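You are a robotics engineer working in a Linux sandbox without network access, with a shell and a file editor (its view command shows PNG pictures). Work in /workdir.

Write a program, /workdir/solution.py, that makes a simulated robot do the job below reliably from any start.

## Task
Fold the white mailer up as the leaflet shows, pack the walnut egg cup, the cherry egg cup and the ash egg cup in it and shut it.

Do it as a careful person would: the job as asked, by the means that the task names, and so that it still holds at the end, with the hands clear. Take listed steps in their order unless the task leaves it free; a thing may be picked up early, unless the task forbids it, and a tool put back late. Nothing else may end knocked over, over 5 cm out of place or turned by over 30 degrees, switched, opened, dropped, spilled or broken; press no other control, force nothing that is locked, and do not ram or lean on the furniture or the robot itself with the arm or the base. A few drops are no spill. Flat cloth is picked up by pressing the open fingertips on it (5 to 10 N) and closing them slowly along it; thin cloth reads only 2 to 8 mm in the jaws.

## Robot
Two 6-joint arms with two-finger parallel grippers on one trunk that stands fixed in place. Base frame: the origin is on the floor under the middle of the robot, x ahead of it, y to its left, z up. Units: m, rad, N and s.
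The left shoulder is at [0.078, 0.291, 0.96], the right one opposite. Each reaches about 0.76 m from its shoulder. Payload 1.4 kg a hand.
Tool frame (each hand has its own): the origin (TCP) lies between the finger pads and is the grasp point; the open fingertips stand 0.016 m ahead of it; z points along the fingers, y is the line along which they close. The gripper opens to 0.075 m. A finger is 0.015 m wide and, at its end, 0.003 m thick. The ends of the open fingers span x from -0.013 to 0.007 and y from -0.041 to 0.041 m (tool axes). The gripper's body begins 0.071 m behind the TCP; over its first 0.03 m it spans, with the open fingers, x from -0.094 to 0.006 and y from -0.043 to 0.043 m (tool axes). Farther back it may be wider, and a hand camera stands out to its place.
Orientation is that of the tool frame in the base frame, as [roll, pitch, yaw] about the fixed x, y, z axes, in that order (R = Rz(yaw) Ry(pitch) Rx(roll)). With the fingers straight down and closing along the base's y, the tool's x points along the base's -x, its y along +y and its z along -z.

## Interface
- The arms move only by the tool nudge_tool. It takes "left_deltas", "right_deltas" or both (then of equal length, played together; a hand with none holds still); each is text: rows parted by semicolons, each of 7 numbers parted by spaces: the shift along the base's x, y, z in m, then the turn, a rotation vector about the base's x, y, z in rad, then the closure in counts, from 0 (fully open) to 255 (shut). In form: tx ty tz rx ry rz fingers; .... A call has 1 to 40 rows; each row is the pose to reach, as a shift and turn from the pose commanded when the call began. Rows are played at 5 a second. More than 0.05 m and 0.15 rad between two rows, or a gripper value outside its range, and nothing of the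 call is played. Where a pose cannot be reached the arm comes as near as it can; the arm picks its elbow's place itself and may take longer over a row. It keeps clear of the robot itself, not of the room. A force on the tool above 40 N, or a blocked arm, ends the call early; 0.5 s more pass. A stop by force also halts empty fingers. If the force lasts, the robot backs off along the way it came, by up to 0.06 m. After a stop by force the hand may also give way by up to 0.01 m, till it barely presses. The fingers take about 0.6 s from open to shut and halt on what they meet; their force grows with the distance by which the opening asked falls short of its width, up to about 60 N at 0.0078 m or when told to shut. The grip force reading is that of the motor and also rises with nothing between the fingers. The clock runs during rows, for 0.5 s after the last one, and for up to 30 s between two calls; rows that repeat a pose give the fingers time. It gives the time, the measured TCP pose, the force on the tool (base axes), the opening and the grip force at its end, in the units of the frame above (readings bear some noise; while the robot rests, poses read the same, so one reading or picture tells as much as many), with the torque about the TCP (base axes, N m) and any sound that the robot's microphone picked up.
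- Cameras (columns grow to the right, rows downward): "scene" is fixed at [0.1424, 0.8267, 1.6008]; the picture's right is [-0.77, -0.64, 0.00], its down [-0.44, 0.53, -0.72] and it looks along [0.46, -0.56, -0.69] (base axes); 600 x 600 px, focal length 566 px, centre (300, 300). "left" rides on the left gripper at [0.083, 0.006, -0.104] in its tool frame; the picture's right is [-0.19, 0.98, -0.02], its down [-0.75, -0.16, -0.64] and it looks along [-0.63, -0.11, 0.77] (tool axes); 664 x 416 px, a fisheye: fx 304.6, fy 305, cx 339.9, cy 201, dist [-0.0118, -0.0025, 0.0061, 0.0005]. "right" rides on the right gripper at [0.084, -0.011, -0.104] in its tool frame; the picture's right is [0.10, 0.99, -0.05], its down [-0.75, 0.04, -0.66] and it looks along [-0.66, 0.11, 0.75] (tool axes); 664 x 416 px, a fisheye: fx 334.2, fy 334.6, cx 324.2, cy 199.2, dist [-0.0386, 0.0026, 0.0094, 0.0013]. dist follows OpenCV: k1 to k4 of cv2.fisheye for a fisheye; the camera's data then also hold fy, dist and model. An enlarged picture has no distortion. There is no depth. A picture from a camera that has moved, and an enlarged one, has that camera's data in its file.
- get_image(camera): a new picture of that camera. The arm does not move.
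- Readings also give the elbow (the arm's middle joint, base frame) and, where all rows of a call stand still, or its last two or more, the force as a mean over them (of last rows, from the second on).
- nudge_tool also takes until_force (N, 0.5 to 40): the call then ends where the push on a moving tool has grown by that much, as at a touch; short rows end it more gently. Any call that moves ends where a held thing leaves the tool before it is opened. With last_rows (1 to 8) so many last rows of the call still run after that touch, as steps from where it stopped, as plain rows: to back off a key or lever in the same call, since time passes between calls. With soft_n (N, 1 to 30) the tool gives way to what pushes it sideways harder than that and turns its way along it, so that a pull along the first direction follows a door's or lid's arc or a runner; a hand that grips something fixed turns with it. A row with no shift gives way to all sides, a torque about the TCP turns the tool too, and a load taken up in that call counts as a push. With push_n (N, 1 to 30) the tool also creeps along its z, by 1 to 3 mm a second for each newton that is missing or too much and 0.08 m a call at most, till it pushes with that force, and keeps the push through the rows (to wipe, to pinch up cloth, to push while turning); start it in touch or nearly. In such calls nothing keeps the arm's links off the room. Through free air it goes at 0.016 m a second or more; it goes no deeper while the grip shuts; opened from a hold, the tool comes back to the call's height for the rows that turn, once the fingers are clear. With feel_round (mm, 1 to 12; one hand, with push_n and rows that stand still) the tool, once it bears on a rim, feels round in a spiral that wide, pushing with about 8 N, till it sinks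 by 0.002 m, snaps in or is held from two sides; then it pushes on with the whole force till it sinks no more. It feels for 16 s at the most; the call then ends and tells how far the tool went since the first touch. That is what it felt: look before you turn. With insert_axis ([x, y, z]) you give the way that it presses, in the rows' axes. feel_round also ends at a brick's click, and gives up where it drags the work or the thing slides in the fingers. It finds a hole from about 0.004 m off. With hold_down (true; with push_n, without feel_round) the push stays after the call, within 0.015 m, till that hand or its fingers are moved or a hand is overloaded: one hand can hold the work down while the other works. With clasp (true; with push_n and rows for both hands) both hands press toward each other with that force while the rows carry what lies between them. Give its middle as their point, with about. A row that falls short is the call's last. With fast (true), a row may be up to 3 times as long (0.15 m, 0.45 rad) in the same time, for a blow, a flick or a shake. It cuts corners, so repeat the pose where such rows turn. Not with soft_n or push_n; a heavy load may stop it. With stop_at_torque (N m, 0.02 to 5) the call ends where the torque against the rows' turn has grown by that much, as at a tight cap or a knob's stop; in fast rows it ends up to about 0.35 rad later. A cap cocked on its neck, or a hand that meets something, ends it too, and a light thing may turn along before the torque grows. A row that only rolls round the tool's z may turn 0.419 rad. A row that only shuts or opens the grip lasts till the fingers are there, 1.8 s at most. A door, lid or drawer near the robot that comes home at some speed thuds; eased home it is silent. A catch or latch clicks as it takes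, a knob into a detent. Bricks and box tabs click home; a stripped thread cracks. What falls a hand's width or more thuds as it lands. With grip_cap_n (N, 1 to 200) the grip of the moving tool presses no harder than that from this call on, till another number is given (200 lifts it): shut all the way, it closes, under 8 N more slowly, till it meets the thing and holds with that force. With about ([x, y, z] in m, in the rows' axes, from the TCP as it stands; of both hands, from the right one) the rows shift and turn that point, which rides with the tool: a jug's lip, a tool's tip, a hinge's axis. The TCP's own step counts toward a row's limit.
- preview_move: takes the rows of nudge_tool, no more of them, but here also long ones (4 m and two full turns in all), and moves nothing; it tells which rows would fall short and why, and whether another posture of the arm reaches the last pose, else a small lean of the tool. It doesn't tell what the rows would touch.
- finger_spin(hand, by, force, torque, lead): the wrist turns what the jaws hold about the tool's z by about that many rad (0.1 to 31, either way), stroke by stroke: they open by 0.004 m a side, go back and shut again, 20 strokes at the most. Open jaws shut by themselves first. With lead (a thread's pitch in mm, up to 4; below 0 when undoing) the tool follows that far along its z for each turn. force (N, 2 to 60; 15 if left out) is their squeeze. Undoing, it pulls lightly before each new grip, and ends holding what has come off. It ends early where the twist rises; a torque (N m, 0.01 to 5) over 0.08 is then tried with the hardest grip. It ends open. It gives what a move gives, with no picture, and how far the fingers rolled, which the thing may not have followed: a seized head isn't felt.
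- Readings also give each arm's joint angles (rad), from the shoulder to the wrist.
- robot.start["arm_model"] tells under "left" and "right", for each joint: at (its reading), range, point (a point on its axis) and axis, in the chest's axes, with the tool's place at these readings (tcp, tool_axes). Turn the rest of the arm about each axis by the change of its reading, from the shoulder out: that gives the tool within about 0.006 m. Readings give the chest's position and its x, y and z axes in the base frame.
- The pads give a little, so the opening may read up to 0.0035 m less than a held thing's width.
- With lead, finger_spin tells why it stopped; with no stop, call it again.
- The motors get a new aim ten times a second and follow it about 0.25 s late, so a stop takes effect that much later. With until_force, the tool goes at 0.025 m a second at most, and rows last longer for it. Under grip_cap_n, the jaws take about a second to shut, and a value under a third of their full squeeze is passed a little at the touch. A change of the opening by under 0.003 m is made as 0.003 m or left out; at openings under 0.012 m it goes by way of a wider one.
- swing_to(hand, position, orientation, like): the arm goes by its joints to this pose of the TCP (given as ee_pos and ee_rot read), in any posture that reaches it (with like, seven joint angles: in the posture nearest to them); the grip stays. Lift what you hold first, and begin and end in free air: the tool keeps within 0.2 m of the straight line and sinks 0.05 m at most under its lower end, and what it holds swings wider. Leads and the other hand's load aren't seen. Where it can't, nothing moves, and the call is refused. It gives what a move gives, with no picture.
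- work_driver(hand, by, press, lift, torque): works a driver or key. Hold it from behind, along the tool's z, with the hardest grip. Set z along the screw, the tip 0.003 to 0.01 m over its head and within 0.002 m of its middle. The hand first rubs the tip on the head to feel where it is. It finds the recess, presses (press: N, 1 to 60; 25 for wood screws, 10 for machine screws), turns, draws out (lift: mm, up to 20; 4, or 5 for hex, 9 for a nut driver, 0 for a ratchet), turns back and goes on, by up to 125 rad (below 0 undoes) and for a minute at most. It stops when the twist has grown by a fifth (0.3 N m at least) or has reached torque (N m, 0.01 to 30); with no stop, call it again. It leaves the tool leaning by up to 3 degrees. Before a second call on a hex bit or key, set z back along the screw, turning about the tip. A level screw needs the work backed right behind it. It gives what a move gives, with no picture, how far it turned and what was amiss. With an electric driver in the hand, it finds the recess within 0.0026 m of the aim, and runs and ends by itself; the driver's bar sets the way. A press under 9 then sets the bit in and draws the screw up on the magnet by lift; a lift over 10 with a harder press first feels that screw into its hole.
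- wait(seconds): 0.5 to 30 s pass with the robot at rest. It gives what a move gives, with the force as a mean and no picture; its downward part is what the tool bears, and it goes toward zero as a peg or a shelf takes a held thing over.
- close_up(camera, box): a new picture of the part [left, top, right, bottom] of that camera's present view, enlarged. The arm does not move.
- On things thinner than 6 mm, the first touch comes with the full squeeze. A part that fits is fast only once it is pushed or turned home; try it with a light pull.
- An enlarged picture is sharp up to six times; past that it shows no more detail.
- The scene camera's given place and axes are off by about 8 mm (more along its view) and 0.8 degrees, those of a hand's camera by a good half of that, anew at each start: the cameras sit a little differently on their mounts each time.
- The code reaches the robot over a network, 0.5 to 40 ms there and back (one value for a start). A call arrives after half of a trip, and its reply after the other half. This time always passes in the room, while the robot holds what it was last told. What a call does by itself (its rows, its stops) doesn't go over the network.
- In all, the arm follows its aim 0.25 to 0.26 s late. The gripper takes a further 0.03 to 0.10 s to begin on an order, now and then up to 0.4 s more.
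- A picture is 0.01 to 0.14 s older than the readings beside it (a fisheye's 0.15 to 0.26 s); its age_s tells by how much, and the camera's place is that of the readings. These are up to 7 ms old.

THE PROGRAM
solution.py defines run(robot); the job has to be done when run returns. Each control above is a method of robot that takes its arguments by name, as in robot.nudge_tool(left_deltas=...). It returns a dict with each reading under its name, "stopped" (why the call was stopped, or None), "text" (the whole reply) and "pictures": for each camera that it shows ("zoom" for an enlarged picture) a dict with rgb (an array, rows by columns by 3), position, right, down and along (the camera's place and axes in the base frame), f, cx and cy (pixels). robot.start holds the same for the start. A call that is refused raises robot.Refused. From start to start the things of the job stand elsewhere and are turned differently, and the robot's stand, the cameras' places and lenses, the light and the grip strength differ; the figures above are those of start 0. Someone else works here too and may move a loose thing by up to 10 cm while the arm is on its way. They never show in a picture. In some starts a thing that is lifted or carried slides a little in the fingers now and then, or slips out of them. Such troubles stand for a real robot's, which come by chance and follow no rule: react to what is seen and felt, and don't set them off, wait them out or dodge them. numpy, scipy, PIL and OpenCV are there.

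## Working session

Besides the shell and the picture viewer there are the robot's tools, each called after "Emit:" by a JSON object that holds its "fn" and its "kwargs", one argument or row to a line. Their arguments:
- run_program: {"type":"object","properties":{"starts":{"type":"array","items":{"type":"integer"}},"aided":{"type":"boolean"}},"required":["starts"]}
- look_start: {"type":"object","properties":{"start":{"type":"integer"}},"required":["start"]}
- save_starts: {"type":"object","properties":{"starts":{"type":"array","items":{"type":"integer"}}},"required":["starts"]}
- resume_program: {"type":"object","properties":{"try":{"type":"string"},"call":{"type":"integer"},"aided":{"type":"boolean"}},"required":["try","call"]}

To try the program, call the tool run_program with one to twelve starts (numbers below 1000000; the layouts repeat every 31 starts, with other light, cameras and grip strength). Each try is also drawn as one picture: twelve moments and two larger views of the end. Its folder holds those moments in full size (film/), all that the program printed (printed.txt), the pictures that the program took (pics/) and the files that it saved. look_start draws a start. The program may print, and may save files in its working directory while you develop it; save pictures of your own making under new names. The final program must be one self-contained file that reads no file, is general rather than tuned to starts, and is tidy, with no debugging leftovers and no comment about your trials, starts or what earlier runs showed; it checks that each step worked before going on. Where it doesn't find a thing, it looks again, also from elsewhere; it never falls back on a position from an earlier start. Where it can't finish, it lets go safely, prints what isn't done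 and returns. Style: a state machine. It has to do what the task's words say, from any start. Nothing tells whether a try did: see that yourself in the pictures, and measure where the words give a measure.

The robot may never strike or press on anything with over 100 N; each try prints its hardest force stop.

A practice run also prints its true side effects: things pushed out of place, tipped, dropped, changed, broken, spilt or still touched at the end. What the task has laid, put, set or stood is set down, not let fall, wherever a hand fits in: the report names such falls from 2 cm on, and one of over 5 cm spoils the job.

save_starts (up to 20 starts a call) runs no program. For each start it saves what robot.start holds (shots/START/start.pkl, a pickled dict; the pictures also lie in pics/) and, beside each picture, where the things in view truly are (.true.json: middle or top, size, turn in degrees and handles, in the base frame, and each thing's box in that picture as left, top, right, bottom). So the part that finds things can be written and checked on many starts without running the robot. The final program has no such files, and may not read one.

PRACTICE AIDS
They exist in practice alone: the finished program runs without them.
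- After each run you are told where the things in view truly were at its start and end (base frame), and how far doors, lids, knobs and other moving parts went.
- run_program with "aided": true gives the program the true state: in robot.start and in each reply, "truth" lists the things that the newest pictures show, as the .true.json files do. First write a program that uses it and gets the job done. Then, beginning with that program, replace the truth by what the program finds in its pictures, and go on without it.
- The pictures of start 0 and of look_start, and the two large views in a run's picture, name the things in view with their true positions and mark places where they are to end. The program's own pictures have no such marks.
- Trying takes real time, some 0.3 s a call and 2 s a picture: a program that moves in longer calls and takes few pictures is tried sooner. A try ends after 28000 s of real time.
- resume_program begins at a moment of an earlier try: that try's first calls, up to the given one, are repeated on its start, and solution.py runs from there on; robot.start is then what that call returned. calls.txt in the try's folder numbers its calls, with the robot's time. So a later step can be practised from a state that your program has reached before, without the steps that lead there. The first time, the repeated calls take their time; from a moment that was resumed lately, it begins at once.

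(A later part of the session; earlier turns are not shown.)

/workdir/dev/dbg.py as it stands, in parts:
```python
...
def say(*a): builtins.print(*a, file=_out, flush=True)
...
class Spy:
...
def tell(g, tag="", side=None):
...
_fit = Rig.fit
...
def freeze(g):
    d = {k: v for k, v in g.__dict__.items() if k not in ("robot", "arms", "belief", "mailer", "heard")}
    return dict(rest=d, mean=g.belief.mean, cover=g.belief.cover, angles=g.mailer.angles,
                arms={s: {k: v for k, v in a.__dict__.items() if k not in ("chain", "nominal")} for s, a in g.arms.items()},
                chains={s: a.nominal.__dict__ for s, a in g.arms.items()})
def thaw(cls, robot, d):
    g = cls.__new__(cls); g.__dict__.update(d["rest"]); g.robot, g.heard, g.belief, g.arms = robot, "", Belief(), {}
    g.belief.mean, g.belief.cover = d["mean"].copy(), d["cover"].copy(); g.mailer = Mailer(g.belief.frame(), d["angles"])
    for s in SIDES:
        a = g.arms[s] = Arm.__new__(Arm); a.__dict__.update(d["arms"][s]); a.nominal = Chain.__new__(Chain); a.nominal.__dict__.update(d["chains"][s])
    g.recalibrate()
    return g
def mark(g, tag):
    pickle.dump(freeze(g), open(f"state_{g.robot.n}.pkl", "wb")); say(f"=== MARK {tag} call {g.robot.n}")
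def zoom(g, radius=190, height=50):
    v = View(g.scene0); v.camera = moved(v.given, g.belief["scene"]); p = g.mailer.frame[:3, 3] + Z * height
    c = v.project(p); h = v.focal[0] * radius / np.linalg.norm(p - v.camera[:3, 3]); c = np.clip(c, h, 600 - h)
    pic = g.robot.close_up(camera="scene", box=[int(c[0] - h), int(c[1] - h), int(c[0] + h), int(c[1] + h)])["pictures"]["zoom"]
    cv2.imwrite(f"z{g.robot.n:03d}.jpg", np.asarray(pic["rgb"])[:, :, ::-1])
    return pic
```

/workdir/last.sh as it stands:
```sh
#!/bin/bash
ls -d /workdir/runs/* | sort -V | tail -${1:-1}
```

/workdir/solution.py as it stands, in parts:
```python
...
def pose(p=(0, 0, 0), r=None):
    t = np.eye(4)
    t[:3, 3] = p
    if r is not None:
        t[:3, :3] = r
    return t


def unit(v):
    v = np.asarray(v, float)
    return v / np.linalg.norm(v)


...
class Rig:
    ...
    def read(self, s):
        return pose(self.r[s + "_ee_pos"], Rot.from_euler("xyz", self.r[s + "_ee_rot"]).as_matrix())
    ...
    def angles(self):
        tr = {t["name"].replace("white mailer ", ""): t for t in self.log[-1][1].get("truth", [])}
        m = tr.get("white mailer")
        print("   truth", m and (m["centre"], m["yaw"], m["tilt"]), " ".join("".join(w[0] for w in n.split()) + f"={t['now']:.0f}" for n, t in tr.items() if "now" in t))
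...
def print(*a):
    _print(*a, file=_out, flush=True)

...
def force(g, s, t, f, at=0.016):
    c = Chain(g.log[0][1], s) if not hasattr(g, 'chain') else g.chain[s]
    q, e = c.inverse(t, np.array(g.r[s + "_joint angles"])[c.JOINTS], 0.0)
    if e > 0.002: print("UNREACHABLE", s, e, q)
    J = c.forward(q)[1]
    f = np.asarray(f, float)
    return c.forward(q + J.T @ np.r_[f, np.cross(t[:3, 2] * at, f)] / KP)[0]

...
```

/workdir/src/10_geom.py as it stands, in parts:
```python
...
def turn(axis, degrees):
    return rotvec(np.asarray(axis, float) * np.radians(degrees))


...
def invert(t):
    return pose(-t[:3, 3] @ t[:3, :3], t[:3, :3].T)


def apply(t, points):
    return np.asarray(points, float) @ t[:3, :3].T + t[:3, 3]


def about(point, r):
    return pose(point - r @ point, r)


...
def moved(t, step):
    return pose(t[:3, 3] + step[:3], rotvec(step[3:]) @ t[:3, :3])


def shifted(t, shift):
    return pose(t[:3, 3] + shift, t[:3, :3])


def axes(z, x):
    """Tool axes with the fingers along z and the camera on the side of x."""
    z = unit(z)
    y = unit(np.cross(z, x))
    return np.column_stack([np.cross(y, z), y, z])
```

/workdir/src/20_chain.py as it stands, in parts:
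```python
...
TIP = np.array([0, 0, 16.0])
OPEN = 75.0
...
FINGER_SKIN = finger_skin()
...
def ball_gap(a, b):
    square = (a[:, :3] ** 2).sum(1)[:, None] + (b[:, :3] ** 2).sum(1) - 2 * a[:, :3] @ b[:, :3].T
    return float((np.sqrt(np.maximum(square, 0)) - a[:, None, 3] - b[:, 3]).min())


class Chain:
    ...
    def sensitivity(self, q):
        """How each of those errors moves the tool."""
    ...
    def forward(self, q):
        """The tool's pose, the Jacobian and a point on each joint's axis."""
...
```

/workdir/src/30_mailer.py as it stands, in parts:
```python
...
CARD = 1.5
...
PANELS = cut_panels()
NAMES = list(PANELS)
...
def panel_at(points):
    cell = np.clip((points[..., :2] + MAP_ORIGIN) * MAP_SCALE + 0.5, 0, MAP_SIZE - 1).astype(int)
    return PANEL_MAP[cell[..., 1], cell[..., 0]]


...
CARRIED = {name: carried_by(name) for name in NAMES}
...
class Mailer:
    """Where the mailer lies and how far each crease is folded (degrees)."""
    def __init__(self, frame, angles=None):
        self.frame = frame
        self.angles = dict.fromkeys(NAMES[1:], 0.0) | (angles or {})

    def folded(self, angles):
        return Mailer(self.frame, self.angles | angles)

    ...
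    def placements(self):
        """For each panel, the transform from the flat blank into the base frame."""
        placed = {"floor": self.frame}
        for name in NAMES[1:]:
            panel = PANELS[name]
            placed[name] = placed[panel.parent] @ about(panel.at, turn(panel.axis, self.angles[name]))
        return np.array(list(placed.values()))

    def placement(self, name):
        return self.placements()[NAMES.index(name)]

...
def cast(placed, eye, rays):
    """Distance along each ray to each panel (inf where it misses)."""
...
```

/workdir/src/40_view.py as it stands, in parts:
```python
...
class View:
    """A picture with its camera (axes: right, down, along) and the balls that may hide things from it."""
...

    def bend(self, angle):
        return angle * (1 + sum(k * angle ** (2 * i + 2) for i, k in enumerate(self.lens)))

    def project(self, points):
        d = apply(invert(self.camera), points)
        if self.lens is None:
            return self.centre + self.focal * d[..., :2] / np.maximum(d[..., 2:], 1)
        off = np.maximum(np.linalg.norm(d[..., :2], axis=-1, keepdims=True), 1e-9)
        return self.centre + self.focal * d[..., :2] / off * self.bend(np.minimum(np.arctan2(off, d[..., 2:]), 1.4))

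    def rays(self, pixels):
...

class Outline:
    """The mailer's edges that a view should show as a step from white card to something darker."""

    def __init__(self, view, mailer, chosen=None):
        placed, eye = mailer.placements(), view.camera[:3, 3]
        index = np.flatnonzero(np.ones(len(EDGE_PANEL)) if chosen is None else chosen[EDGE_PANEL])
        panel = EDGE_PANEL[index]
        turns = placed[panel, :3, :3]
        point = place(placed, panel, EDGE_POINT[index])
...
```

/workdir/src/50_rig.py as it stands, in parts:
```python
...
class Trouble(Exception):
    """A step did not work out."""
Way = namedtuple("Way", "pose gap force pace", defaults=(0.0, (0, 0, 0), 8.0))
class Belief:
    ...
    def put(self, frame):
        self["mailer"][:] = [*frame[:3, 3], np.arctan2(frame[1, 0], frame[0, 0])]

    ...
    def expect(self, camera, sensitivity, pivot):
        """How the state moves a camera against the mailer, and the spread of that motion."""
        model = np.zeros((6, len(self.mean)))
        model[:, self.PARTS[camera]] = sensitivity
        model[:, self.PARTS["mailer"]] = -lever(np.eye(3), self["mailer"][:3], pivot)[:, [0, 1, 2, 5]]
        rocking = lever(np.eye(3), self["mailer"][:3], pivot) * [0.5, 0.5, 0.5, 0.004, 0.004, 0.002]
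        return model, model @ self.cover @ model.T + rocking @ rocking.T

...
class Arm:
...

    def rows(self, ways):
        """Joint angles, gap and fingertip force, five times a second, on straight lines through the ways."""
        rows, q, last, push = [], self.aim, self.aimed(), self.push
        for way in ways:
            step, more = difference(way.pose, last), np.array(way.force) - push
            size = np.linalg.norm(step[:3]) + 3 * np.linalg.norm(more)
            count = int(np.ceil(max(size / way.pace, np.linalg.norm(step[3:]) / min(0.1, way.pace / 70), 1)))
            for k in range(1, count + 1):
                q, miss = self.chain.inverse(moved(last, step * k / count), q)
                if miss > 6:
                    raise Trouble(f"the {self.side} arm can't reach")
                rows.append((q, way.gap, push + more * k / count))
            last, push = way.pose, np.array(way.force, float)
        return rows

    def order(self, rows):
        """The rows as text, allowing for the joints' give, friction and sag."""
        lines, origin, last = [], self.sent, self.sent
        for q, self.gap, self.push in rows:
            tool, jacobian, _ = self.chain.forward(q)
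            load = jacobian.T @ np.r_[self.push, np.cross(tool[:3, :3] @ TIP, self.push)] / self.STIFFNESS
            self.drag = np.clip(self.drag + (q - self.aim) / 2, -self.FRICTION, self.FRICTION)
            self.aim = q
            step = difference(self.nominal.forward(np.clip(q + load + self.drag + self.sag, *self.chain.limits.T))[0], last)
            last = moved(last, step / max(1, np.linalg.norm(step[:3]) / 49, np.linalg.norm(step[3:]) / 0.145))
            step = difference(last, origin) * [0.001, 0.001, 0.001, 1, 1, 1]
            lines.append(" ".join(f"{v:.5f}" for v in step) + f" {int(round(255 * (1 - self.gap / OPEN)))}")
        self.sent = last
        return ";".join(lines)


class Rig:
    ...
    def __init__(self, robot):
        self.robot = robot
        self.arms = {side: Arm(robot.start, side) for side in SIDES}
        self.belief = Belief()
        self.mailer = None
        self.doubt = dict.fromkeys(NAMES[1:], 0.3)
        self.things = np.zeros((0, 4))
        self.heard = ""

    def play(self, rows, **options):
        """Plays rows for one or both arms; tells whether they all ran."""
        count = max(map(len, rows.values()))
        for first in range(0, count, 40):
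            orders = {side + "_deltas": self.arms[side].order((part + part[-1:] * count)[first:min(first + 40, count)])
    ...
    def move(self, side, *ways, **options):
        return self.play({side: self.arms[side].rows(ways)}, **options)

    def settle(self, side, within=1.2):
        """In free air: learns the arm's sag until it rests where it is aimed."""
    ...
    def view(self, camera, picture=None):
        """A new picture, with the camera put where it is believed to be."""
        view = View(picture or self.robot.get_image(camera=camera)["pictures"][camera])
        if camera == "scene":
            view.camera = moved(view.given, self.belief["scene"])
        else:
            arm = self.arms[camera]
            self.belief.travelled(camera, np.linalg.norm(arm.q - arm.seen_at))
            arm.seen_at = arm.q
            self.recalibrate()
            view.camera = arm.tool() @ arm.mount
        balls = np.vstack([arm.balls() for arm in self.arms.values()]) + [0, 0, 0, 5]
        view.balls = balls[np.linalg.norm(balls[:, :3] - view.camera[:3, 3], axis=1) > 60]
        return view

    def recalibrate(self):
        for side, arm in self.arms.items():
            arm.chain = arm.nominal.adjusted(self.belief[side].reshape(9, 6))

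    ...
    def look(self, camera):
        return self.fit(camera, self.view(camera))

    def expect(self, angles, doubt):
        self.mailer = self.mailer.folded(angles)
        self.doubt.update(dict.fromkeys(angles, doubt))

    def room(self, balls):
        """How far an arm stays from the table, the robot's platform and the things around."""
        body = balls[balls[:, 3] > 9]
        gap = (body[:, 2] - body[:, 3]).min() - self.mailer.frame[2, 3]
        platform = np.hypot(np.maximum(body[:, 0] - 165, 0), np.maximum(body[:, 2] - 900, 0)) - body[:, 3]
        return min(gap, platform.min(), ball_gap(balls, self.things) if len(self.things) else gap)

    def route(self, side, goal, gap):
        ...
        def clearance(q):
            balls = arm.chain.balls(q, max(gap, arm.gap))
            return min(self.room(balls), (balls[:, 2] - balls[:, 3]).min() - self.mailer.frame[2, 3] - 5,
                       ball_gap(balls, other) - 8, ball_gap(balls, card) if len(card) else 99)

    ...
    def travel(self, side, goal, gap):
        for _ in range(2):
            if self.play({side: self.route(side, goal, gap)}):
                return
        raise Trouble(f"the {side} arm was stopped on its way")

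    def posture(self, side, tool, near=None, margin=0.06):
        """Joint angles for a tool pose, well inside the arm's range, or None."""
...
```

```bash
cd /workdir && cat > src/60_hands.py <<'E'
# ---------------------------------------------------------------- what the hands can do

Key = namedtuple("Key", "way mailer touching")
Plan = namedtuple("Plan", "margin option q swept")


def leaning(toward, degrees, camera):
    """Tool axes with the fingers down, the hand leaning toward one side and its camera on another."""
    return turn(np.cross(Z, unit(toward)), degrees) @ axes(-Z, camera)


def tip_at(point, r, tip=TIP):
    return pose(point - r @ tip, r)


def backed(mailer, name, spot, r):
    """The shut hand (axes r) with its tip behind a spot of a panel, moved off until it just touches; and how far."""
    placed = mailer.placement(name)
    tool = tip_at(apply(placed, [spot[0], spot[1], 0]), r)
    skin = apply(invert(placed) @ tool, FINGER_SKIN)
    under = panel_at(skin)
    depth = skin[(under >= 0) & CARRIED[name][under], 2].max(initial=0)
    return shifted(tool, -depth * placed[:3, 2]), depth


class Hands(Rig):
    ENOUGH = 8.0

    def rate(self, side, keys, option=None):
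        """How much room an arm has all through a motion; None if it can't make it."""
        arm, q, margin, swept, first = self.arms[side], None, 99.0, [], None
        for way, mailer, touching in keys:
            q = self.posture(side, way.pose, q)
            if q is None:
                return None
            loaded = q + arm.give(q, np.array(way.force, float))
            if (loaded < arm.chain.limits[:, 0]).any() or (loaded > arm.chain.limits[:, 1]).any():
                return None
            first = q if first is None else first
            balls = arm.chain.balls(q, way.gap)
            margin = min(margin, self.room(balls) - 4, ball_gap(balls, mailer.balls(touching)) + 4,
                         ball_gap(balls[balls[:, 3] > 10.5], mailer.balls()))
            swept.append(balls)
        return Plan(margin, option, first, np.vstack(swept))

    def plans(self, side, motion, options, others=None, count=1):
        """The first options under which a motion has room enough, else the roomiest."""
        found = []
        for option in options:
            plan = self.rate(side, motion(*option), option)
            if plan and others is not None:
                plan = plan._replace(margin=min(plan.margin, ball_gap(plan.swept, others) - 10))
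            found += [plan] if plan else []
            if sum(p.margin >= self.ENOUGH for p in found) >= count:
                break
        return sorted(found, key=lambda p: -min(p.margin, self.ENOUGH))[:count]

    def park(self, side):
        self.let_go(side)
        spot = [290, -SIGN[side] * 520, self.mailer.frame[2, 3] + 230]
        self.travel(side, self.posture(side, pose(spot, leaning(-X, 15, -X))), self.arms[side].gap)

    def vantage(self, side, target, worth, ranges=(190, 330)):
        """Takes a hand to where worth(view, q) is highest among random views of a target."""
        arm, best = self.arms[side], None
        card, other = self.mailer.balls(), self.arms[OTHER[side]].balls()
        view = View(self.first_pictures[side])
        for _ in range(150):
            lean, roll = self.random.uniform(0, 360, 2)
            r = leaning(turn(Z, lean) @ X, self.random.uniform(0, 60), turn(Z, roll) @ X)
            sight = r @ arm.mount[:3, :3] @ unit([self.random.uniform(-0.3, 0.3), -0.25, 1])
            tool = tip_at(target - self.random.uniform(*ranges) * sight, r, arm.mount[:3, 3])
            q = self.posture(side, tool) if tool[2, 3] > self.mailer.frame[2, 3] + 50 + self.caution else None
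            if q is None:
                continue
            balls = arm.chain.balls(q, OPEN)
            if min(self.room(balls), ball_gap(balls, card), ball_gap(balls, other) - 10) > 15 + self.caution:
                view.put(tool @ arm.mount, np.vstack([balls, other]))
                value = worth(view, q)
                best = (value, q) if best is None or value > best[0] else best
        if best is None:
            raise Trouble(f"the {side} hand finds no place to look from")
        self.travel(side, best[1], OPEN)

    def pressing(self, side, spot, toward, lean, camera, force=14):
        """The shut fingertips pressing on a spot of the flat card."""
        outward = X * SIGN[side]
        r = leaning(turn(Z, -SIGN[side] * toward) @ outward, lean, turn(Z, -SIGN[side] * camera) @ outward)
        corner = TIP + X * 6 * np.clip(-8 * r[2, 0], -1, 1)
        tool = self.mailer.frame @ tip_at([*spot, CARD], r, corner)
        return [Way(shifted(tool, Z * 70), pace=25), Way(shifted(tool, Z * 10), pace=15), Way(tool, pace=5),
                Way(tool, force=-Z * force)]

    def press_options(self, spots):
        return [(spot, toward, lean, camera) for lean in (25, 38, 12) for spot in spots
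                for toward in (30, 0, 65, -30) for camera in (90, 45, 0, 135, 180)]

    def hold(self, side, plan):
        self.let_go(side)
        self.travel(side, plan.q, 0)
        ways = self.pressing(side, *plan.option)
        self.move(side, *ways[:2])
        self.settle(side, 2.5)
        self.move(side, *ways[2:])
        self.holding[side] = plan.option

    def let_go(self, side):
        if self.holding.pop(side, None):
            arm = self.arms[side]
            self.move(side, Way(arm.tool()), Way(shifted(arm.tool(), Z * 15)), Way(shifted(arm.tool(), Z * 70), pace=20))

    def team(self, side, motion, options, spots):
        """Plans a motion for one hand, has the other press the card down, and takes the first to its start."""
        helper, best = OTHER[side], None
        for work in self.plans(side, motion, options, count=4):
            states = [key.mailer for key in motion(*work.option)]

            def press(*option):
                ways = self.pressing(helper, *option)
                return [Key(ways[0], states[0], ())] + [Key(ways[-1], state, ()) for state in states[::-2]]

            kept = [self.holding[helper]] if helper in self.holding and self.holding[helper][0] in spots else []
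            for held in self.plans(helper, press, kept + self.press_options(spots), work.swept):
                if best is None or min(work.margin, held.margin) > best[0]:
                    best = min(work.margin, held.margin), work, held
            if best and best[0] >= min(self.ENOUGH, work.margin):
                break
        if best is None or best[0] < -4:
            raise Trouble("the arms have no room for a fold")
        _, work, held = best
        self.let_go(side)
        if self.holding.get(helper) != held.option:
            if ball_gap(self.arms[side].balls(), held.swept) < 25:
                self.park(side)
            self.hold(helper, held)
        self.travel(side, work.q, motion(*work.option)[0].way.gap)
        self.settle(side)
        return work.option

    def prising(self, crease, spot, out, angle, way, tilt, lean, push=3.5):
        """One fingertip pushes against a cut edge lying on the table and lifts it by friction."""
        gap, along = 40.0, way * np.cross(out, Z)
        r = turn(Z, 10 * way * np.sign(tilt)) @ turn(np.cross(Z, out), lean) @ leaning(along, tilt, along)
        corner = TIP + [6 * np.sign(tilt), gap / 2 * np.sign(r[:, 1] @ out), 0]
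        frame, panel, edge = self.mailer.frame, PANELS[crease], np.array([*spot, 0.0])
        touching = [name for name in NAMES if CARRIED[crease][NAMES.index(name)]]

        def key(point, force, pace, degrees=0.0):
            return Key(Way(frame @ tip_at(point, r, corner), gap, frame[:3, :3] @ force, pace),
                       self.mailer.folded({crease: degrees}), touching)

        keys = [key(edge + 8 * out + 20 * Z, 0 * Z, 15), key(edge + 8 * out, 0 * Z, 5), key(edge + 8 * out, -2.5 * Z, 4),
                key(edge, -1.5 * Z - 1.5 * out, 4), key(edge, -Z - (push + 1) * out, 4)]
        for degrees in np.linspace(0, angle, 5)[1:]:
            swing = about(panel.at, turn(panel.axis, degrees))
            keys.append(key(apply(swing, edge), swing[:3, :3] @ (0.6 * Z - push * out), 4, degrees))
        last = apply(swing, edge)
        return keys + [key(last, 0 * Z, 5, angle), key(apply(swing, edge + 22 * out), 0 * Z, 8, angle - 20)]

    def sweeping(self, crease, spots, angles, r, follow=0.0):
        """The shut fingers push a panel round its crease, at the first of the spots that they can get behind."""
        frame, panel, keys = self.mailer.frame, PANELS[crease], []
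        touching = [name for name in NAMES if CARRIED[crease][NAMES.index(name)]]
        axis = self.mailer.placement(crease)[:3, :3] @ panel.axis
        for angle in angles:
            state, turned = self.mailer.folded({crease: angle}), turn(axis, follow * (angle - 90)) @ frame[:3, :3] @ r
            for spot in spots:
                tool, depth = backed(state, crease, spot, turned)
                if depth < 16 and apply(tool, FINGER_SKIN)[:, 2].min() > frame[2, 3] + 3:
                    break
            tool = shifted(tool, Z * max(0, frame[2, 3] + 2 - apply(tool, FINGER_SKIN)[:, 2].min()))
            keys.append(Key(Way(tool, pace=6), state, touching))
        return keys


E
python3 - <<'E'
p='/workdir/src/50_rig.py'; s=open(p).read()
s=s.replace('''            tool, jacobian, _ = self.chain.forward(q)
            load = jacobian.T @ np.r_[self.push, np.cross(tool[:3, :3] @ TIP, self.push)] / self.STIFFNESS
''','''            load = self.give(q, self.push)
''')
s=s.replace('''    def rows(self, ways):''','''    def give(self, q, push):
        """How far the soft joints yield while the fingertips push with a force."""
        tool, jacobian, _ = self.chain.forward(q)
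        return jacobian.T @ np.r_[push, np.cross(tool[:3, :3] @ TIP, push)] / self.STIFFNESS

    def rows(self, ways):''')
s=s.replace('''        balls = np.vstack([arm.balls() for arm in self.arms.values()]) + [0, 0, 0, 5]
        view.balls = balls[np.linalg.norm(balls[:, :3] - view.camera[:3, 3], axis=1) > 60]
''','''        view.put(where, np.vstack([arm.balls() for arm in self.arms.values()]))
''').replace('view.camera = moved(view.given','where = moved(view.given').replace('view.camera = arm.tool() @ arm.mount','where = arm.tool() @ arm.mount')
s=s.replace('''        self.heard = ""
''','''        self.heard = ""
        self.first_pictures = robot.start["pictures"]
        self.random = np.random.default_rng(1)
        self.holding = {}
        self.caution = 45.0
''')
s=s.replace(" if len(self.things) else gap","").replace(" if len(card) else 99","")
open(p,'w').write(s)
p='/workdir/src/20_chain.py'; s=open(p).read()
s=s.replace("- b[:, 3]).min())","- b[:, 3]).min(initial=999))")
open(p,'w').write(s)
p='/workdir/src/30_mailer.py'; s=open(p).read()
s=s.replace('''        placed = {"floor": self.frame}
        for name in NAMES[1:]:
            panel = PANELS[name]
            placed[name] = placed[panel.parent] @ about(panel.at, turn(panel.axis, self.angles[name]))
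        return np.array(list(placed.values()))
''','''        if self.placed is None:
            placed = {"floor": self.frame}
            for name in NAMES[1:]:
                panel = PANELS[name]
                placed[name] = placed[panel.parent] @ about(panel.at, turn(panel.axis, self.angles[name]))
            self.placed = np.array(list(placed.values()))
        return self.placed
''').replace('''        self.frame = frame
''','''        self.frame, self.placed = frame, None
''')
open(p,'w').write(s)
p='/workdir/src/40_view.py'; s=open(p).read()
s=s.replace('''    def bend(self, angle):''','''    def put(self, camera, balls):
        self.camera = camera
        self.balls = balls[np.linalg.norm(balls[:, :3] - camera[:3, 3], axis=1) > 60] + [0, 0, 0, 5]

    def bend(self, angle):''')
s=s.replace('''class Outline:''','''def find_fingertip(view, point):
    """The pixel of a dark fingertip's end, near where point should show against something pale; or None."""
    x, y = np.round(view.project(point)).astype(int) - 36
    patch = cv2.resize(view.pale[y:y + 80, x:x + 72], None, fx=4, fy=4, interpolation=cv2.INTER_CUBIC)
    dark, pale = np.percentile(patch, [2, 70])
    parts, count = ndimage.label(ndimage.binary_opening(patch < (dark + pale) / 2, iterations=3))
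    sizes = [(parts == k).sum() * (parts[-4] == k).any() for k in range(1, count + 1)]
    if pale < 1.6 * dark or not any(sizes):
        return None
    rows, columns = np.nonzero(parts == 1 + np.argmax(sizes))
    end = np.array([columns[rows < rows.min() + 4].mean() + 0.5, rows.min()])
    return end / 4 - 0.5 + (x, y) if rows.min() > 8 else None


class Outline:''')
open(p,'w').write(s)
p='/workdir/dev/dbg.py'; s=open(p).read()
s=s.replace('g.scene0','g.first_pictures["scene"]').replace('''"mailer", "heard")}''','''"mailer", "heard")}
    d["first_pictures"] = {c: {**p, "rgb": np.shape(p["rgb"])} for c, p in g.first_pictures.items()}''').replace('''    g.recalibrate()
''','''    g.recalibrate()
    g.first_pictures = {c: {**p, "rgb": np.zeros(p["rgb"], np.uint8)} for c, p in g.first_pictures.items()}
''')
s+='''
_plans = Hands.plans
def _spy_plans(self, side, motion, options, others=None, count=1):
    t0 = time.time(); r = _plans(self, side, motion, options, others, count)
    if VERBOSE: say("     plan", side[0], [(round(p.margin), tuple(o for o in p.option if not isinstance(o, np.ndarray))) for p in r[:2]], f"{time.time()-t0:.1f}s")
    return r
Hands.plans = _spy_plans
VERBOSE = True
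def stepwise(g, side, keys, tag="", first=0):
    for i, k in enumerate(keys):
        if i < first: continue
        g.move(side, *([kk.way for kk in keys[:i + 1]] if i == first else [k.way])); tell(g, f"{tag}{i}", side)
def run(robot):
    spy = Spy(robot)
    if RESUME:
        import base64, zlib
        g = thaw(Job, spy, pickle.loads(zlib.decompress(base64.b64decode(RESUME[1])))); spy.n = RESUME[0]
    else:
        g = Job(spy)
    try:
        experiment(g)
    except Exception:
        say(traceback.format_exc()[-700:])
    if g.mailer: mark(g, "end")
'''
open(p,'w').write(s)
E
cat > mk.sh <<'E'
#!/bin/bash
# ./mk.sh dev/eN.py [runs/X/state_N.pkl]  -> solution.py with the debug harness
cd /workdir; cat src/*.py dev/dbg.py "$1" > solution.py
if [ -n "$2" ]; then python3 -c "
import sys,base64,zlib,re
f=sys.argv[1]; print('RESUME = (%s, %r)'%(re.search(r'state_(\d+)',f)[1],base64.b64encode(zlib.compress(open(f,'rb').read())).decode()))" $2 >> solution.py; else echo "RESUME = None" >> solution.py; fi
python3 -m py_compile solution.py
E
cat > src/70_job.py <<'E'
# ---------------------------------------------------------------- the job

class Job(Hands):

    def calibrate_mount(self, side):
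        """Finds the hand camera's true place from its own fingertips, seen against the blank."""
        arm = self.arms[side]
        tips = np.array([[6, s * (OPEN / 2 + 0.8), 16] for s in (-1, 1)])

        def worth(view, q):
            eye = view.camera[:3, 3]
            around = view.project(apply(arm.chain.forward(q)[0], tips))[:, None] + np.mgrid[-50:51:20, -50:51:20].reshape(2, -1).T
            return np.isfinite(cast(self.mailer.placements(), eye, view.rays(around.reshape(-1, 2))).min(0)).mean() \
                - 0.01 * np.linalg.norm(q - arm.q)

        for _ in range(4):
            self.vantage(side, apply(self.mailer.frame, 60 * Y), worth, (230, 300))
            view = self.view(side)
            pixels = [find_fingertip(view, p) for p in apply(arm.tool(), tips)]
            if all(p is not None for p in pixels):
                fit = least_squares(lambda d: (view.project(apply(arm.tool(), tips - d)) - pixels).ravel(), np.zeros(3))
                if np.abs(fit.fun).max() < 2.5 and np.linalg.norm(fit.x) < 32:
                    arm.mount = shifted(arm.mount, fit.x)
                    view.camera = arm.tool() @ arm.mount
                    return view
        raise Trouble(f"the {side} camera doesn't show the fingertips")

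    def calibrate(self, side):
        arm = self.arms[side]
        self.park(OTHER[side])
        good = bool(self.fit(side, self.calibrate_mount(side)))

        def worth(view, q):
            spread = self.belief.expect(side, arm.chain.sensitivity(q), arm.chain.forward(q)[0][:3, 3])[1]
            return np.linalg.slogdet(spread)[1] + min(len(Outline(view, self.mailer).index), 330) / 15

        for _ in range(9):
            self.vantage(side, apply(self.mailer.frame, 20 * Y), worth)
            good += bool(self.look(side))
            if good == 5:
                return
        raise Trouble(f"the {side} camera doesn't show the mailer")


E
cat > dev/x1.py <<'E'
def begin(g):
    m = g.robot.truth["white mailer"]
    g.belief.put(pose(np.array(m["centre"]) * 1000 + [10, -15, 3], turn(Z, m["yaw"] + 2))); g.mailer = Mailer(g.belief.frame())
    f = pose(np.array(m["centre"]) * 1000)
    g.things = np.array([[*apply(f, [x, s * y, z]), 40] for s in (-1, 1) for y in (205, 260, 320, 380) for x, z in ((235, 0), (270, 70), (305, 140), (340, 220))])
    for s in SIDES:
        g.calibrate(s); say("mount", g.arms[s].mount[:3, 3])
    g.caution = 0
    mark(g, "calibrated")
def experiment(g):
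    if not RESUME: begin(g)
    motion = lambda *o: g.prising("back", (-128.6, 175), -X, 45, *o)
    o = g.team("left", motion, [(-1, t, 7, 2.5) for t in (25, 35, 42)] + [(1, -t, 7, 2.5) for t in (15, 25)], [(40, 0), (40, -30), (65, -20)])
    g.look("left")
    stepwise(g, "left", motion(*o), "prise", 2)
    g.look("left")
    g.fit("scene", g.view("scene", zoom(g, 260)))
E
./mk.sh dev/x1.py; python3 - <<'E'
import json
for n in range(16):
    t=json.load(open(f'/workdir/shots/{n}/pics/000_scene.true.json')); t=t if isinstance(t,list) else t['things']
    m=[x for x in t if x['name']=='white mailer'][0]; print(n,m['centre'][:2],m['yaw'],end=' | ')
E
```

```text
0 [0.493, 0.183] -94.0 | 1 [0.458, 0.217] -82.0 | 2 [0.482, 0.305] -92.0 | 3 [0.397, 0.156] -75.0 | 4 [0.479, 0.199] -91.0 | 5 [0.377, 0.233] -61.0 | 6 [0.419, 0.201] -73.0 | 7 [0.395, 0.164] -96.0 | 8 [0.437, 0.277] -80.0 | 9 [0.45, 0.171] -96.0 | 10 [0.507, 0.134] 32.0 | 11 [0.347, 0.213] -86.0 | 12 [0.441, 0.21] -93.0 | 13 [0.41, 0.018] -72.0 | 14 [0.503, 0.092] 23.0 | 15 [0.5, 0.155] -76.0 | 
```

Emit:
{"fn": "run_program", "kwargs": {
  "starts": [13],
  "aided": true
}}

```text
start 13: the program ran to its end; ended at 107 s after 41 calls; force stops 0; side effects: order box is still touched; picture: runs/015_start13/film.png
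truly, at the start (base frame, m): white mailer middle [0.41, 0.018, 0.746], turned -72.0 degrees; walnut egg cup middle [0.436, -0.306, 0.768], turned -77.0 degrees; white mailer inside top [0.414, 0.019, 0.747], turned -72.0 degrees; cherry egg cup middle [0.31, -0.228, 0.768], turned -109.0 degrees; ash egg cup middle [0.39, -0.217, 0.768], turned -77.0 degrees; white mailer front wall middle [0.329, -0.008, 0.746], turned to 0.0 degrees (shut 90.0, open 0.0); white mailer left front ear middle [0.295, 0.101, 0.746], turned to -0.0 degrees (shut 90.0, open 0.0); white mailer left outer wall middle [0.374, 0.13, 0.746], turned to 0.0 degrees (shut 90.0, open 0.0); white mailer left wall top middle [0.365, 0.158, 0.746], turned to 0.0 degrees (shut 90.0, open 0.0); white mailer right front ear middle [0.365, -0.116, 0.746], turned to -0.0 degrees (shut 90.0, open 0.0); white mailer left inner wall middle [0.356, 0.186, 0.746], turned to 0.0 degrees (shut 90.0, open 0.0); white mailer right inner wall middle [0.464, -0.15, 0.746], turned to 0.0 degrees (shut 90.0, open 0.0); white mailer right wall top middle [0.455, -0.122, 0.746], turned to 0.0 degrees (shut 90.0, open 0.0); white mailer right outer wall middle [0.446, -0.094, 0.746], turned to 0.0 degrees (shut 90.0, open 0.0); white mailer back wall middle [0.491, 0.044, 0.746], turned to -0.0 degrees (shut 90.0, open 0.0); white mailer left back ear middle [0.455, 0.152, 0.746], turned to 0.0 degrees (shut 90.0, open 0.0)
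truly, at the end (base frame, m): white mailer middle [0.411, 0.017, 0.746], turned -73.0 degrees; walnut egg cup middle [0.436, -0.306, 0.768], turned -77.0 degrees; white mailer inside top [0.415, 0.019, 0.747], turned -73.0 degrees; cherry egg cup middle [0.31, -0.228, 0.768], turned -109.0 degrees; ash egg cup middle [0.39, -0.217, 0.768], turned -77.0 degrees; white mailer right outer wall middle [0.446, -0.095, 0.746], turned to 0.0 degrees (shut 90.0, open 0.0); white mailer back wall middle [0.493, 0.042, 0.746], turned to 0.0 degrees (shut 90.0, open 0.0); white mailer front wall middle [0.33, -0.008, 0.746], turned to 0.0 degrees (shut 90.0, open 0.0); white mailer right wall top middle [0.454, -0.123, 0.746], turned to -0.0 degrees (shut 90.0, open 0.0); white mailer right back ear middle [0.525, -0.067, 0.746], turned to 0.0 degrees (shut 90.0, open 0.0); white mailer left lid wing middle [0.546, 0.166, 0.747], turned to 0.4 degrees (shut 90.0, open 0.0); white mailer left back ear middle [0.458, 0.151, 0.746], turned to 0.0 degrees (shut 90.0, open 0.0); white mailer right front ear middle [0.364, -0.116, 0.746], turned to 0.0 degrees (shut 90.0, open 0.0); white mailer right inner wall middle [0.463, -0.151, 0.746], turned to -0.0 degrees (shut 90.0, open 0.0); white mailer left outer wall middle [0.377, 0.13, 0.746], turned to 0.0 degrees (shut 90.0, open 0.0); white mailer lid middle [0.574, 0.067, 0.746], turned to -0.0 degrees (shut 90.0, open 0.0)
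truly, parts that move: white mailer front wall turns from 90 (shut) to 0 (open) degrees: 0 at the start, 0 to 0 on the way, 0 at the end; white mailer left front ear turns from 90 (shut) to 0 (open) degrees: -0 at the start, -0 to -0 on the way, -0 at the end; white mailer left outer wall turns from 90 (shut) to 0 (open) degrees: 0 at the start, 0 to 0 on the way, 0 at the end; white mailer left wall top turns from 90 (shut) to 0 (open) degrees: 0 at the start, 0 to 0 on the way, 0 at the end; white mailer right front ear turns from 90 (shut) to 0 (open) degrees: -0 at the start, -0 to -0 on the way, 0 at the end; white mailer left inner wall turns from 90 (shut) to 0 (open) degrees: 0 at the start, 0 to 0 on the way, 0 at the end; white mailer right inner wall turns from 90 (shut) to 0 (open) degrees: 0 at the start, 0 to 0 on the way, -0 at the end; white mailer right wall top turns from 90 (shut) to 0 (open) degrees: 0 at the start, 0 to 0 on the way, -0 at the end
```

```bash
cd /workdir
cat $(./last.sh)/out.txt | cut -c1-220
```

```text
[3] look l 0.93x359 0.0s box=[410  18 746],-72,0 est=[406.9  21.6 743.9],-70.2 
[5] look l 0.94x364 0.0s box=[410  18 746],-72,0 est=[404.8  21.5 746. ],-70.6 
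[7] look l 0.97x346 0.0s box=[410  18 746],-72,0 est=[403.1  22.3 744.8],-71.5 
[9] look l 0.98x392 0.1s box=[410  18 746],-72,0 est=[404.3  21.7 745.2],-71.5 
[11] look l 0.97x361 0.1s box=[410  18 746],-72,0 est=[404.7  22.1 744.8],-71.5 
mount [ 80.2   8.4 -99.9]
[16] look r 0.95x355 0.1s box=[410  18 746],-72,0 est=[410.   25.6 745.1],-70.8 
[18] look r 0.97x325 0.0s box=[410  18 746],-72,0 est=[407.4  22.3 745.1],-71.2 
[20] look r 0.96x399 0.1s box=[410  18 746],-72,0 est=[406.3  21.2 743.1],-71.4 
[22] look r 0.95x444 0.1s box=[410  18 746],-72,0 est=[407.3  22.7 743. ],-71.2 
[24] look r 0.98x388 0.0s box=[410  18 746],-72,0 est=[407.6  23.3 742.7],-71.2 
mount [  86.5   -3.8 -111.9]
=== MARK calibrated call 24
     plan l [(39, (-1, 25, 7, 2.5)), (35, (-1, 35, 7, 2.5))] 0.0s
     plan r [(37, ((40, 0), 30, 25, 90))] 0.0s
[30] look l 0.96x165 0.0s box=[410  18 746],-72,0 est=[407.8  24.1 742.4],-71.1 
[31] prise2 l tip=[-116.3  175.5    6. ] aim=[-116.4  176.9    5. ] F=[-1. -1.  6.] o=40 box=[410  18 746],-72,0 
[32] prise3 l tip=[-108.2  177.3    6.6] aim=[-108.4  177.     5. ] F=[-2. -1.  3.] o=40 box=[410  18 746],-72,0 
[33] prise4 l tip=[-104.1  179.5    7.8] aim=[-108.4  177.     5. ] F=[-1.  1.  1.] o=40 box=[411  17 746],-73,0 
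[34] prise5 l tip=[-88.9 178.8  35.4] aim=[-108.4  174.9   27.7] F=[-0.  1. -1.] o=40 box=[411  17 746],-73,0 
[35] prise6 l tip=[-91.5 168.2  53.2] aim=[-108.4  168.4   49.5] F=[-2. -1. -1.] o=40 box=[411  17 746],-73,0 
[36] prise7 l tip=[-89.9 157.9  74.2] aim=[-108.4  157.8   69.7] F=[ 1.  2. -1.] o=40 box=[411  17 746],-73,0 
[37] prise8 l tip=[-90.6 141.7  90.4] aim=[-108.4  143.4   87.5] F=[ 0. -0. -1.] o=40 box=[411  17 746],-73,0 
[38] prise9 l tip=[-105.7  140.8   85.7] aim=[-108.4  143.4   87.5] F=[ 1.  1. -0.] o=40 box=[411  17 746],-73,0 
[39] prise10 l tip=[-128.9  143.4   85.5] aim=[-130.4  143.4   87.5] F=[ 0.  1. -1.] o=40 box=[411  17 746],-73,0 
[40] look l 0.96x189 0.0s box=[411  17 746],-73,0 est=[407.6  25.8 742.9],-71.0 
[41] look s 0.96x237 0.2s box=[411  17 746],-73,0 est=[408.3  20.7 742.5],-71.9 
=== MARK end call 41
```

```bash
cd /workdir && cp runs/015_start13/state_24.pkl tmp/ && sed -n '1,/mark(g, "calibrated")/p' dev/x1.py >> dev/dbg.py && cat > dev/x2.py <<'E'
VERBOSE = False
def trial(g, side, tilt, lean, yaw, down, push, gap=40, spot=(-202.3, 0), out=-X, way=-1, names=("left outer wall", "left wall top", "left inner wall")):
    along = way * np.cross(out, Z)
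    r = turn(Z, yaw * way * (1 if tilt >= 0 else -1)) @ turn(np.cross(Z, out), lean) @ leaning(along, tilt, along)
    corner = TIP + [6 * np.sign(tilt), gap / 2 * np.sign(r[:, 1] @ out), 0]; edge = np.array([*spot, 0.]); a = g.arms[side]
    W = lambda p, f, pace=4: Way(g.mailer.frame @ tip_at(p, r, corner), gap, g.mailer.frame[:3, :3] @ (f + 0 * Z), pace)
    def at():
        p = apply(invert(g.mailer.frame) @ a.tool(), corner) - edge; return f"({-p@out:.1f},{p[2]:.1f})"
    g.move(side, W(edge + 8 * out + 15 * Z, 0, 15)); g.settle(side); _fit(g, side, g.view(side))
    s = f"tilt {tilt} lean {lean} yaw {yaw} down {down} push {push} gap {gap}: "
    g.move(side, W(edge + 8 * out, 0), W(edge + 8 * out, -(down + 1) * Z)); s += at()
    for f in (1.5, push): g.move(side, W(edge, -down * Z - f * out)); s += at()
    for h in (0, 6, 14):
        g.move(side, W(edge + h * Z, -push * out)); s += at() + str([round(g.robot.truth[n]["now"]) for n in names])
    say(s)
    g.move(side, W(edge + 14 * Z, 0), W(edge + 12 * out + 15 * Z, 0, 10))
def experiment(g):
    motion = lambda *o: g.prising("left outer", (-202.3, 0), -X, 10, *o)
    o = g.team("left", motion, [(-1, 25, 7)], [(0, 0)])
    for tilt in (0, 12, 25, 40, -12, -25):
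        for lean, yaw in ((3, 0), (11, 0), (7, 10)):
            trial(g, "left", tilt, lean, yaw, 1.5, 3.5)
E
./mk.sh dev/x2.py tmp/state_24.pkl
```

```text
(no output)
```

Emit:
{"fn": "resume_program", "kwargs": {
  "try": "015_start13",
  "call": 24,
  "aided": true
}}

```text
start 13: the program ran to its end; ended at 284 s after 183 calls; force stops 0; side effects: order box is still touched; picture: runs/016_start13/film.png
truly, at the start (base frame, m): white mailer middle [0.41, 0.018, 0.746], turned -72.0 degrees; walnut egg cup middle [0.436, -0.306, 0.768], turned -77.0 degrees; white mailer inside top [0.414, 0.019, 0.747], turned -72.0 degrees; cherry egg cup middle [0.31, -0.228, 0.768], turned -109.0 degrees; ash egg cup middle [0.39, -0.217, 0.768], turned -77.0 degrees; white mailer front wall middle [0.329, -0.008, 0.746], turned to 0.0 degrees (shut 90.0, open 0.0); white mailer left front ear middle [0.295, 0.101, 0.746], turned to -0.0 degrees (shut 90.0, open 0.0); white mailer left outer wall middle [0.374, 0.13, 0.746], turned to 0.0 degrees (shut 90.0, open 0.0); white mailer left wall top middle [0.365, 0.158, 0.746], turned to 0.0 degrees (shut 90.0, open 0.0); white mailer right front ear middle [0.365, -0.116, 0.746], turned to -0.0 degrees (shut 90.0, open 0.0); white mailer left inner wall middle [0.356, 0.186, 0.746], turned to 0.0 degrees (shut 90.0, open 0.0); white mailer right inner wall middle [0.464, -0.15, 0.746], turned to 0.0 degrees (shut 90.0, open 0.0); white mailer right wall top middle [0.455, -0.122, 0.746], turned to 0.0 degrees (shut 90.0, open 0.0); white mailer right outer wall middle [0.446, -0.094, 0.746], turned to 0.0 degrees (shut 90.0, open 0.0); white mailer back wall middle [0.491, 0.044, 0.746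], turned to -0.0 degrees (shut 90.0, open 0.0); white mailer left back ear middle [0.455, 0.152, 0.746], turned to 0.0 degrees (shut 90.0, open 0.0)
truly, at the end (base frame, m): white mailer middle [0.411, 0.016, 0.746], turned -72.0 degrees; walnut egg cup middle [0.436, -0.306, 0.768], turned -77.0 degrees; white mailer inside top [0.415, 0.017, 0.747], turned -72.0 degrees; cherry egg cup middle [0.31, -0.228, 0.768], turned -109.0 degrees; ash egg cup middle [0.39, -0.217, 0.768], turned -77.0 degrees; white mailer left inner wall middle [0.358, 0.184, 0.746], turned to -0.1 degrees (shut 90.0, open 0.0); white mailer left wall top middle [0.367, 0.157, 0.746], turned to -0.1 degrees (shut 90.0, open 0.0); white mailer back wall middle [0.493, 0.042, 0.746], turned to 0.0 degrees (shut 90.0, open 0.0); white mailer left outer wall middle [0.375, 0.129, 0.746], turned to 0.1 degrees (shut 90.0, open 0.0); white mailer front wall middle [0.33, -0.01, 0.746], turned to 0.0 degrees (shut 90.0, open 0.0); white mailer right outer wall middle [0.447, -0.096, 0.746], turned to 0.0 degrees (shut 90.0, open 0.0); white mailer left back ear middle [0.457, 0.15, 0.746], turned to 0.0 degrees (shut 90.0, open 0.0); white mailer left front ear middle [0.297, 0.1, 0.746], turned to 0.0 degrees (shut 90.0, open 0.0); white mailer right back ear middle [0.526, -0.067, 0.746], turned to 0.0 degrees (shut 90.0, open 0.0); white mailer right front ear middle [0.366, -0.118, 0.746], turned to 0.0 degrees (shut 90.0, open 0.0); white mailer right wall top middle [0.456, -0.124, 0.746], turned to -0.0 degrees (shut 90.0, open 0.0)
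truly, parts that move: white mailer front wall turns from 90 (shut) to 0 (open) degrees: 0 at the start, 0 to 0 on the way, 0 at the end; white mailer left front ear turns from 90 (shut) to 0 (open) degrees: -0 at the start, -0 to -0 on the way, 0 at the end; white mailer left outer wall turns from 90 (shut) to 0 (open) degrees: 0 at the start, 0 to 4.2 on the way, 0.1 at the end; white mailer left wall top turns from 90 (shut) to 0 (open) degrees: 0 at the start, -0.2 to 3.1 on the way, -0.1 at the end; white mailer right front ear turns from 90 (shut) to 0 (open) degrees: -0 at the start, -0 to -0 on the way, 0 at the end; white mailer left inner wall turns from 90 (shut) to 0 (open) degrees: 0 at the start, -0.1 to 2.8 on the way, -0.1 at the end; white mailer right inner wall turns from 90 (shut) to 0 (open) degrees: 0 at the start, 0 to 0 on the way, 0 at the end; white mailer right wall top turns from 90 (shut) to 0 (open) degrees: 0 at the start, 0 to 0 on the way, -0 at the end
```

```bash
cd /workdir && cat $(./last.sh)/out.txt | cut -c1-220
```

```text
tilt 0 lean 3 yaw 0 down 1.5 push 3.5 gap 40: (-8.2,2.4)(-3.5,2.7)(-1.1,2.9)(2.7,3.4)[0, 0, 0](2.6,4.6)[0, 0, 0](3.1,13.7)[3, 2, 2]
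tilt 0 lean 11 yaw 0 down 1.5 push 3.5 gap 40: (-7.5,3.1)(-5.2,3.0)(2.8,3.8)(2.8,3.6)[0, 1, 1](2.7,6.2)[1, 1, 1](2.9,14.6)[4, 3, 3]
tilt 0 lean 7 yaw 10 down 1.5 push 3.5 gap 40: (-6.5,2.8)(-4.6,3.1)(-3.8,3.5)(-2.6,3.6)[0, 1, 1](0.5,5.5)[1, 1, 1](0.6,13.5)[3, 3, 2]
tilt 12 lean 3 yaw 0 down 1.5 push 3.5 gap 40: (-8.1,2.8)(-4.0,2.9)(2.9,2.6)(2.7,3.2)[0, 0, 0](2.5,5.4)[1, 0, 0](3.5,13.7)[3, 2, 2]
tilt 12 lean 11 yaw 0 down 1.5 push 3.5 gap 40: (-9.4,2.6)(-7.3,3.2)(2.6,3.3)(2.4,3.4)[0, 1, 1](3.2,5.6)[1, 1, 1](3.0,14.3)[4, 3, 2]
tilt 12 lean 7 yaw 10 down 1.5 push 3.5 gap 40: (-7.4,2.6)(-5.9,2.6)(-5.1,2.9)(-0.5,3.1)[0, 1, 1](10.6,8.2)[0, 0, 0](20.2,17.4)[0, 0, 0]
tilt 25 lean 3 yaw 0 down 1.5 push 3.5 gap 40: (-7.4,1.6)(-5.1,1.8)(2.4,2.5)(2.1,2.3)[0, 0, 0](2.4,4.1)[1, 0, 0](2.7,12.9)[3, 2, 2]
tilt 25 lean 11 yaw 0 down 1.5 push 3.5 gap 40: (-7.8,2.2)(-6.3,1.8)(-6.0,1.9)(-5.4,2.3)[0, 1, 1](2.5,5.3)[0, 1, 1](2.8,13.8)[4, 2, 2]
tilt 25 lean 7 yaw 10 down 1.5 push 3.5 gap 40: (-7.7,2.2)(-5.4,2.7)(-4.9,2.6)(-4.8,2.8)[0, 1, 1](15.7,9.8)[0, 0, 0](21.8,21.0)[0, 0, 0]
tilt 40 lean 3 yaw 0 down 1.5 push 3.5 gap 40: (-9.2,0.9)(0.8,1.4)(1.8,1.8)(1.9,2.1)[0, 0, 0](1.9,5.4)[1, 0, 0](2.6,14.0)[3, 3, 3]
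tilt 40 lean 11 yaw 0 down 1.5 push 3.5 gap 40: (-9.1,0.4)(-6.5,0.8)(-6.1,0.9)(-6.0,1.7)[0, 1, 1](2.4,5.6)[1, 1, 1](2.6,13.6)[4, 3, 3]
tilt 40 lean 7 yaw 10 down 1.5 push 3.5 gap 40: (-6.9,1.7)(-6.0,1.4)(-5.1,1.7)(-4.9,2.2)[0, 1, 1](1.8,5.5)[0, 1, 1](20.5,22.6)[0, 1, 1]
tilt -12 lean 3 yaw 0 down 1.5 push 3.5 gap 40: (-7.6,3.3)(-1.8,3.8)(-0.3,3.3)(1.2,3.9)[0, 0, 0](3.4,5.2)[0, 0, 0](4.0,14.1)[3, 2, 2]
tilt -12 lean 11 yaw 0 down 1.5 push 3.5 gap 40: (-9.7,2.4)(-2.9,2.4)(1.0,2.5)(1.3,3.1)[0, 1, 1](1.5,4.7)[1, 1, 1](2.1,14.1)[4, 3, 3]
tilt -12 lean 7 yaw 10 down 1.5 push 3.5 gap 40: (-7.2,2.7)(-0.9,3.8)(0.2,3.5)(0.3,3.7)[0, 1, 1](12.6,7.2)[0, 0, 0](17.5,15.9)[0, 0, 0]
tilt -25 lean 3 yaw 0 down 1.5 push 3.5 gap 40: (-6.0,4.0)(-1.4,4.6)(1.8,4.3)(2.2,4.9)[0, 0, 0](2.0,6.0)[0, 0, 0](2.6,14.5)[3, 2, 2]
tilt -25 lean 11 yaw 0 down 1.5 push 3.5 gap 40: (-8.2,4.0)(-3.2,4.0)(0.2,3.5)(1.8,4.0)[0, 1, 1](2.0,6.6)[1, 1, 1](2.3,15.0)[4, 2, 2]
tilt -25 lean 7 yaw 10 down 1.5 push 3.5 gap 40: (-8.4,3.7)(-2.9,4.3)(1.1,3.8)(2.0,4.6)[0, 0, 0](9.5,7.8)[0, 0, 0](15.2,15.1)[0, 0, 0]
=== MARK end call 207
```

```bash
cd /workdir && cat > dev/x2.py <<'E'
VERBOSE = False
def trial(g, side, tilt, lean, gap, steps, spot=(-202.3, 0), out=-X, way=-1, names=("left outer wall", "left wall top", "left inner wall")):
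    along = way * np.cross(out, Z)
    r = turn(np.cross(Z, out), lean) @ leaning(along, tilt, along)
    corner = TIP + [6 * np.sign(tilt), gap / 2 * np.sign(r[:, 1] @ out), 0]; edge = np.array([*spot, 0.]); a = g.arms[side]
    W = lambda p, f, pace=4: Way(g.mailer.frame @ tip_at(p, r, corner), gap, g.mailer.frame[:3, :3] @ (f + 0 * Z), pace)
    def at():
        p = apply(invert(g.mailer.frame) @ a.tool(), corner) - edge; return f"({-p@out:.1f},{p[2]:.1f})"
    g.move(side, W(edge + 15 * out + 20 * Z, 0, 15)); g.settle(side); _fit(g, side, g.view(side))
    s = f"tilt {tilt} lean {lean} gap {gap}: "
    for d, h, down, push in steps:
        g.move(side, W(edge - d * out + h * Z, -push * out - down * Z))
        if h != 8: s += at() + "/".join(f"{g.robot.truth[n]['now']:.1f}" for n in names) + " "
    say(s)
    g.move(side, W(edge + 14 * Z, 0), W(edge + 12 * out + 20 * Z, 0, 10))
def experiment(g):
    motion = lambda *o: g.prising("left outer", (-202.3, 0), -X, 10, *o)
    o = g.team("left", motion, [(-1, 25, 7)], [(0, 0)])
    steps = [s for d in (-20, -13, -8, -4) for s in ((d, 8, 0, 0), (d, 4, 0, 0), (d, 1, 2, 0), (d, 1, 6, 0))]
    trial(g, "left", 12, 11, 40, steps)
    steps = [(-6, 8, 0, 0), (-6, 1, 2, 0), (-6, 1, 5, 0), (0, 1, 1, 2), (5, 1, 0.5, 2), (10, 1, 0.5, 2), (10, 7, 0, 1), (10, 14, 0, 1)]
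    for lean, gap in ((11, 0), (25, 40), (45, 40), (60, 40), (45, 0)):
        try: trial(g, "left", 0, lean, gap, steps)
        except Trouble as e: say(e)
    trial(g, "left", 0, 11, 40, steps, (-143, -78), names=("left front ear", "front wall"))
E
./mk.sh dev/x2.py tmp/state_24.pkl
```

```text
(no output)
```

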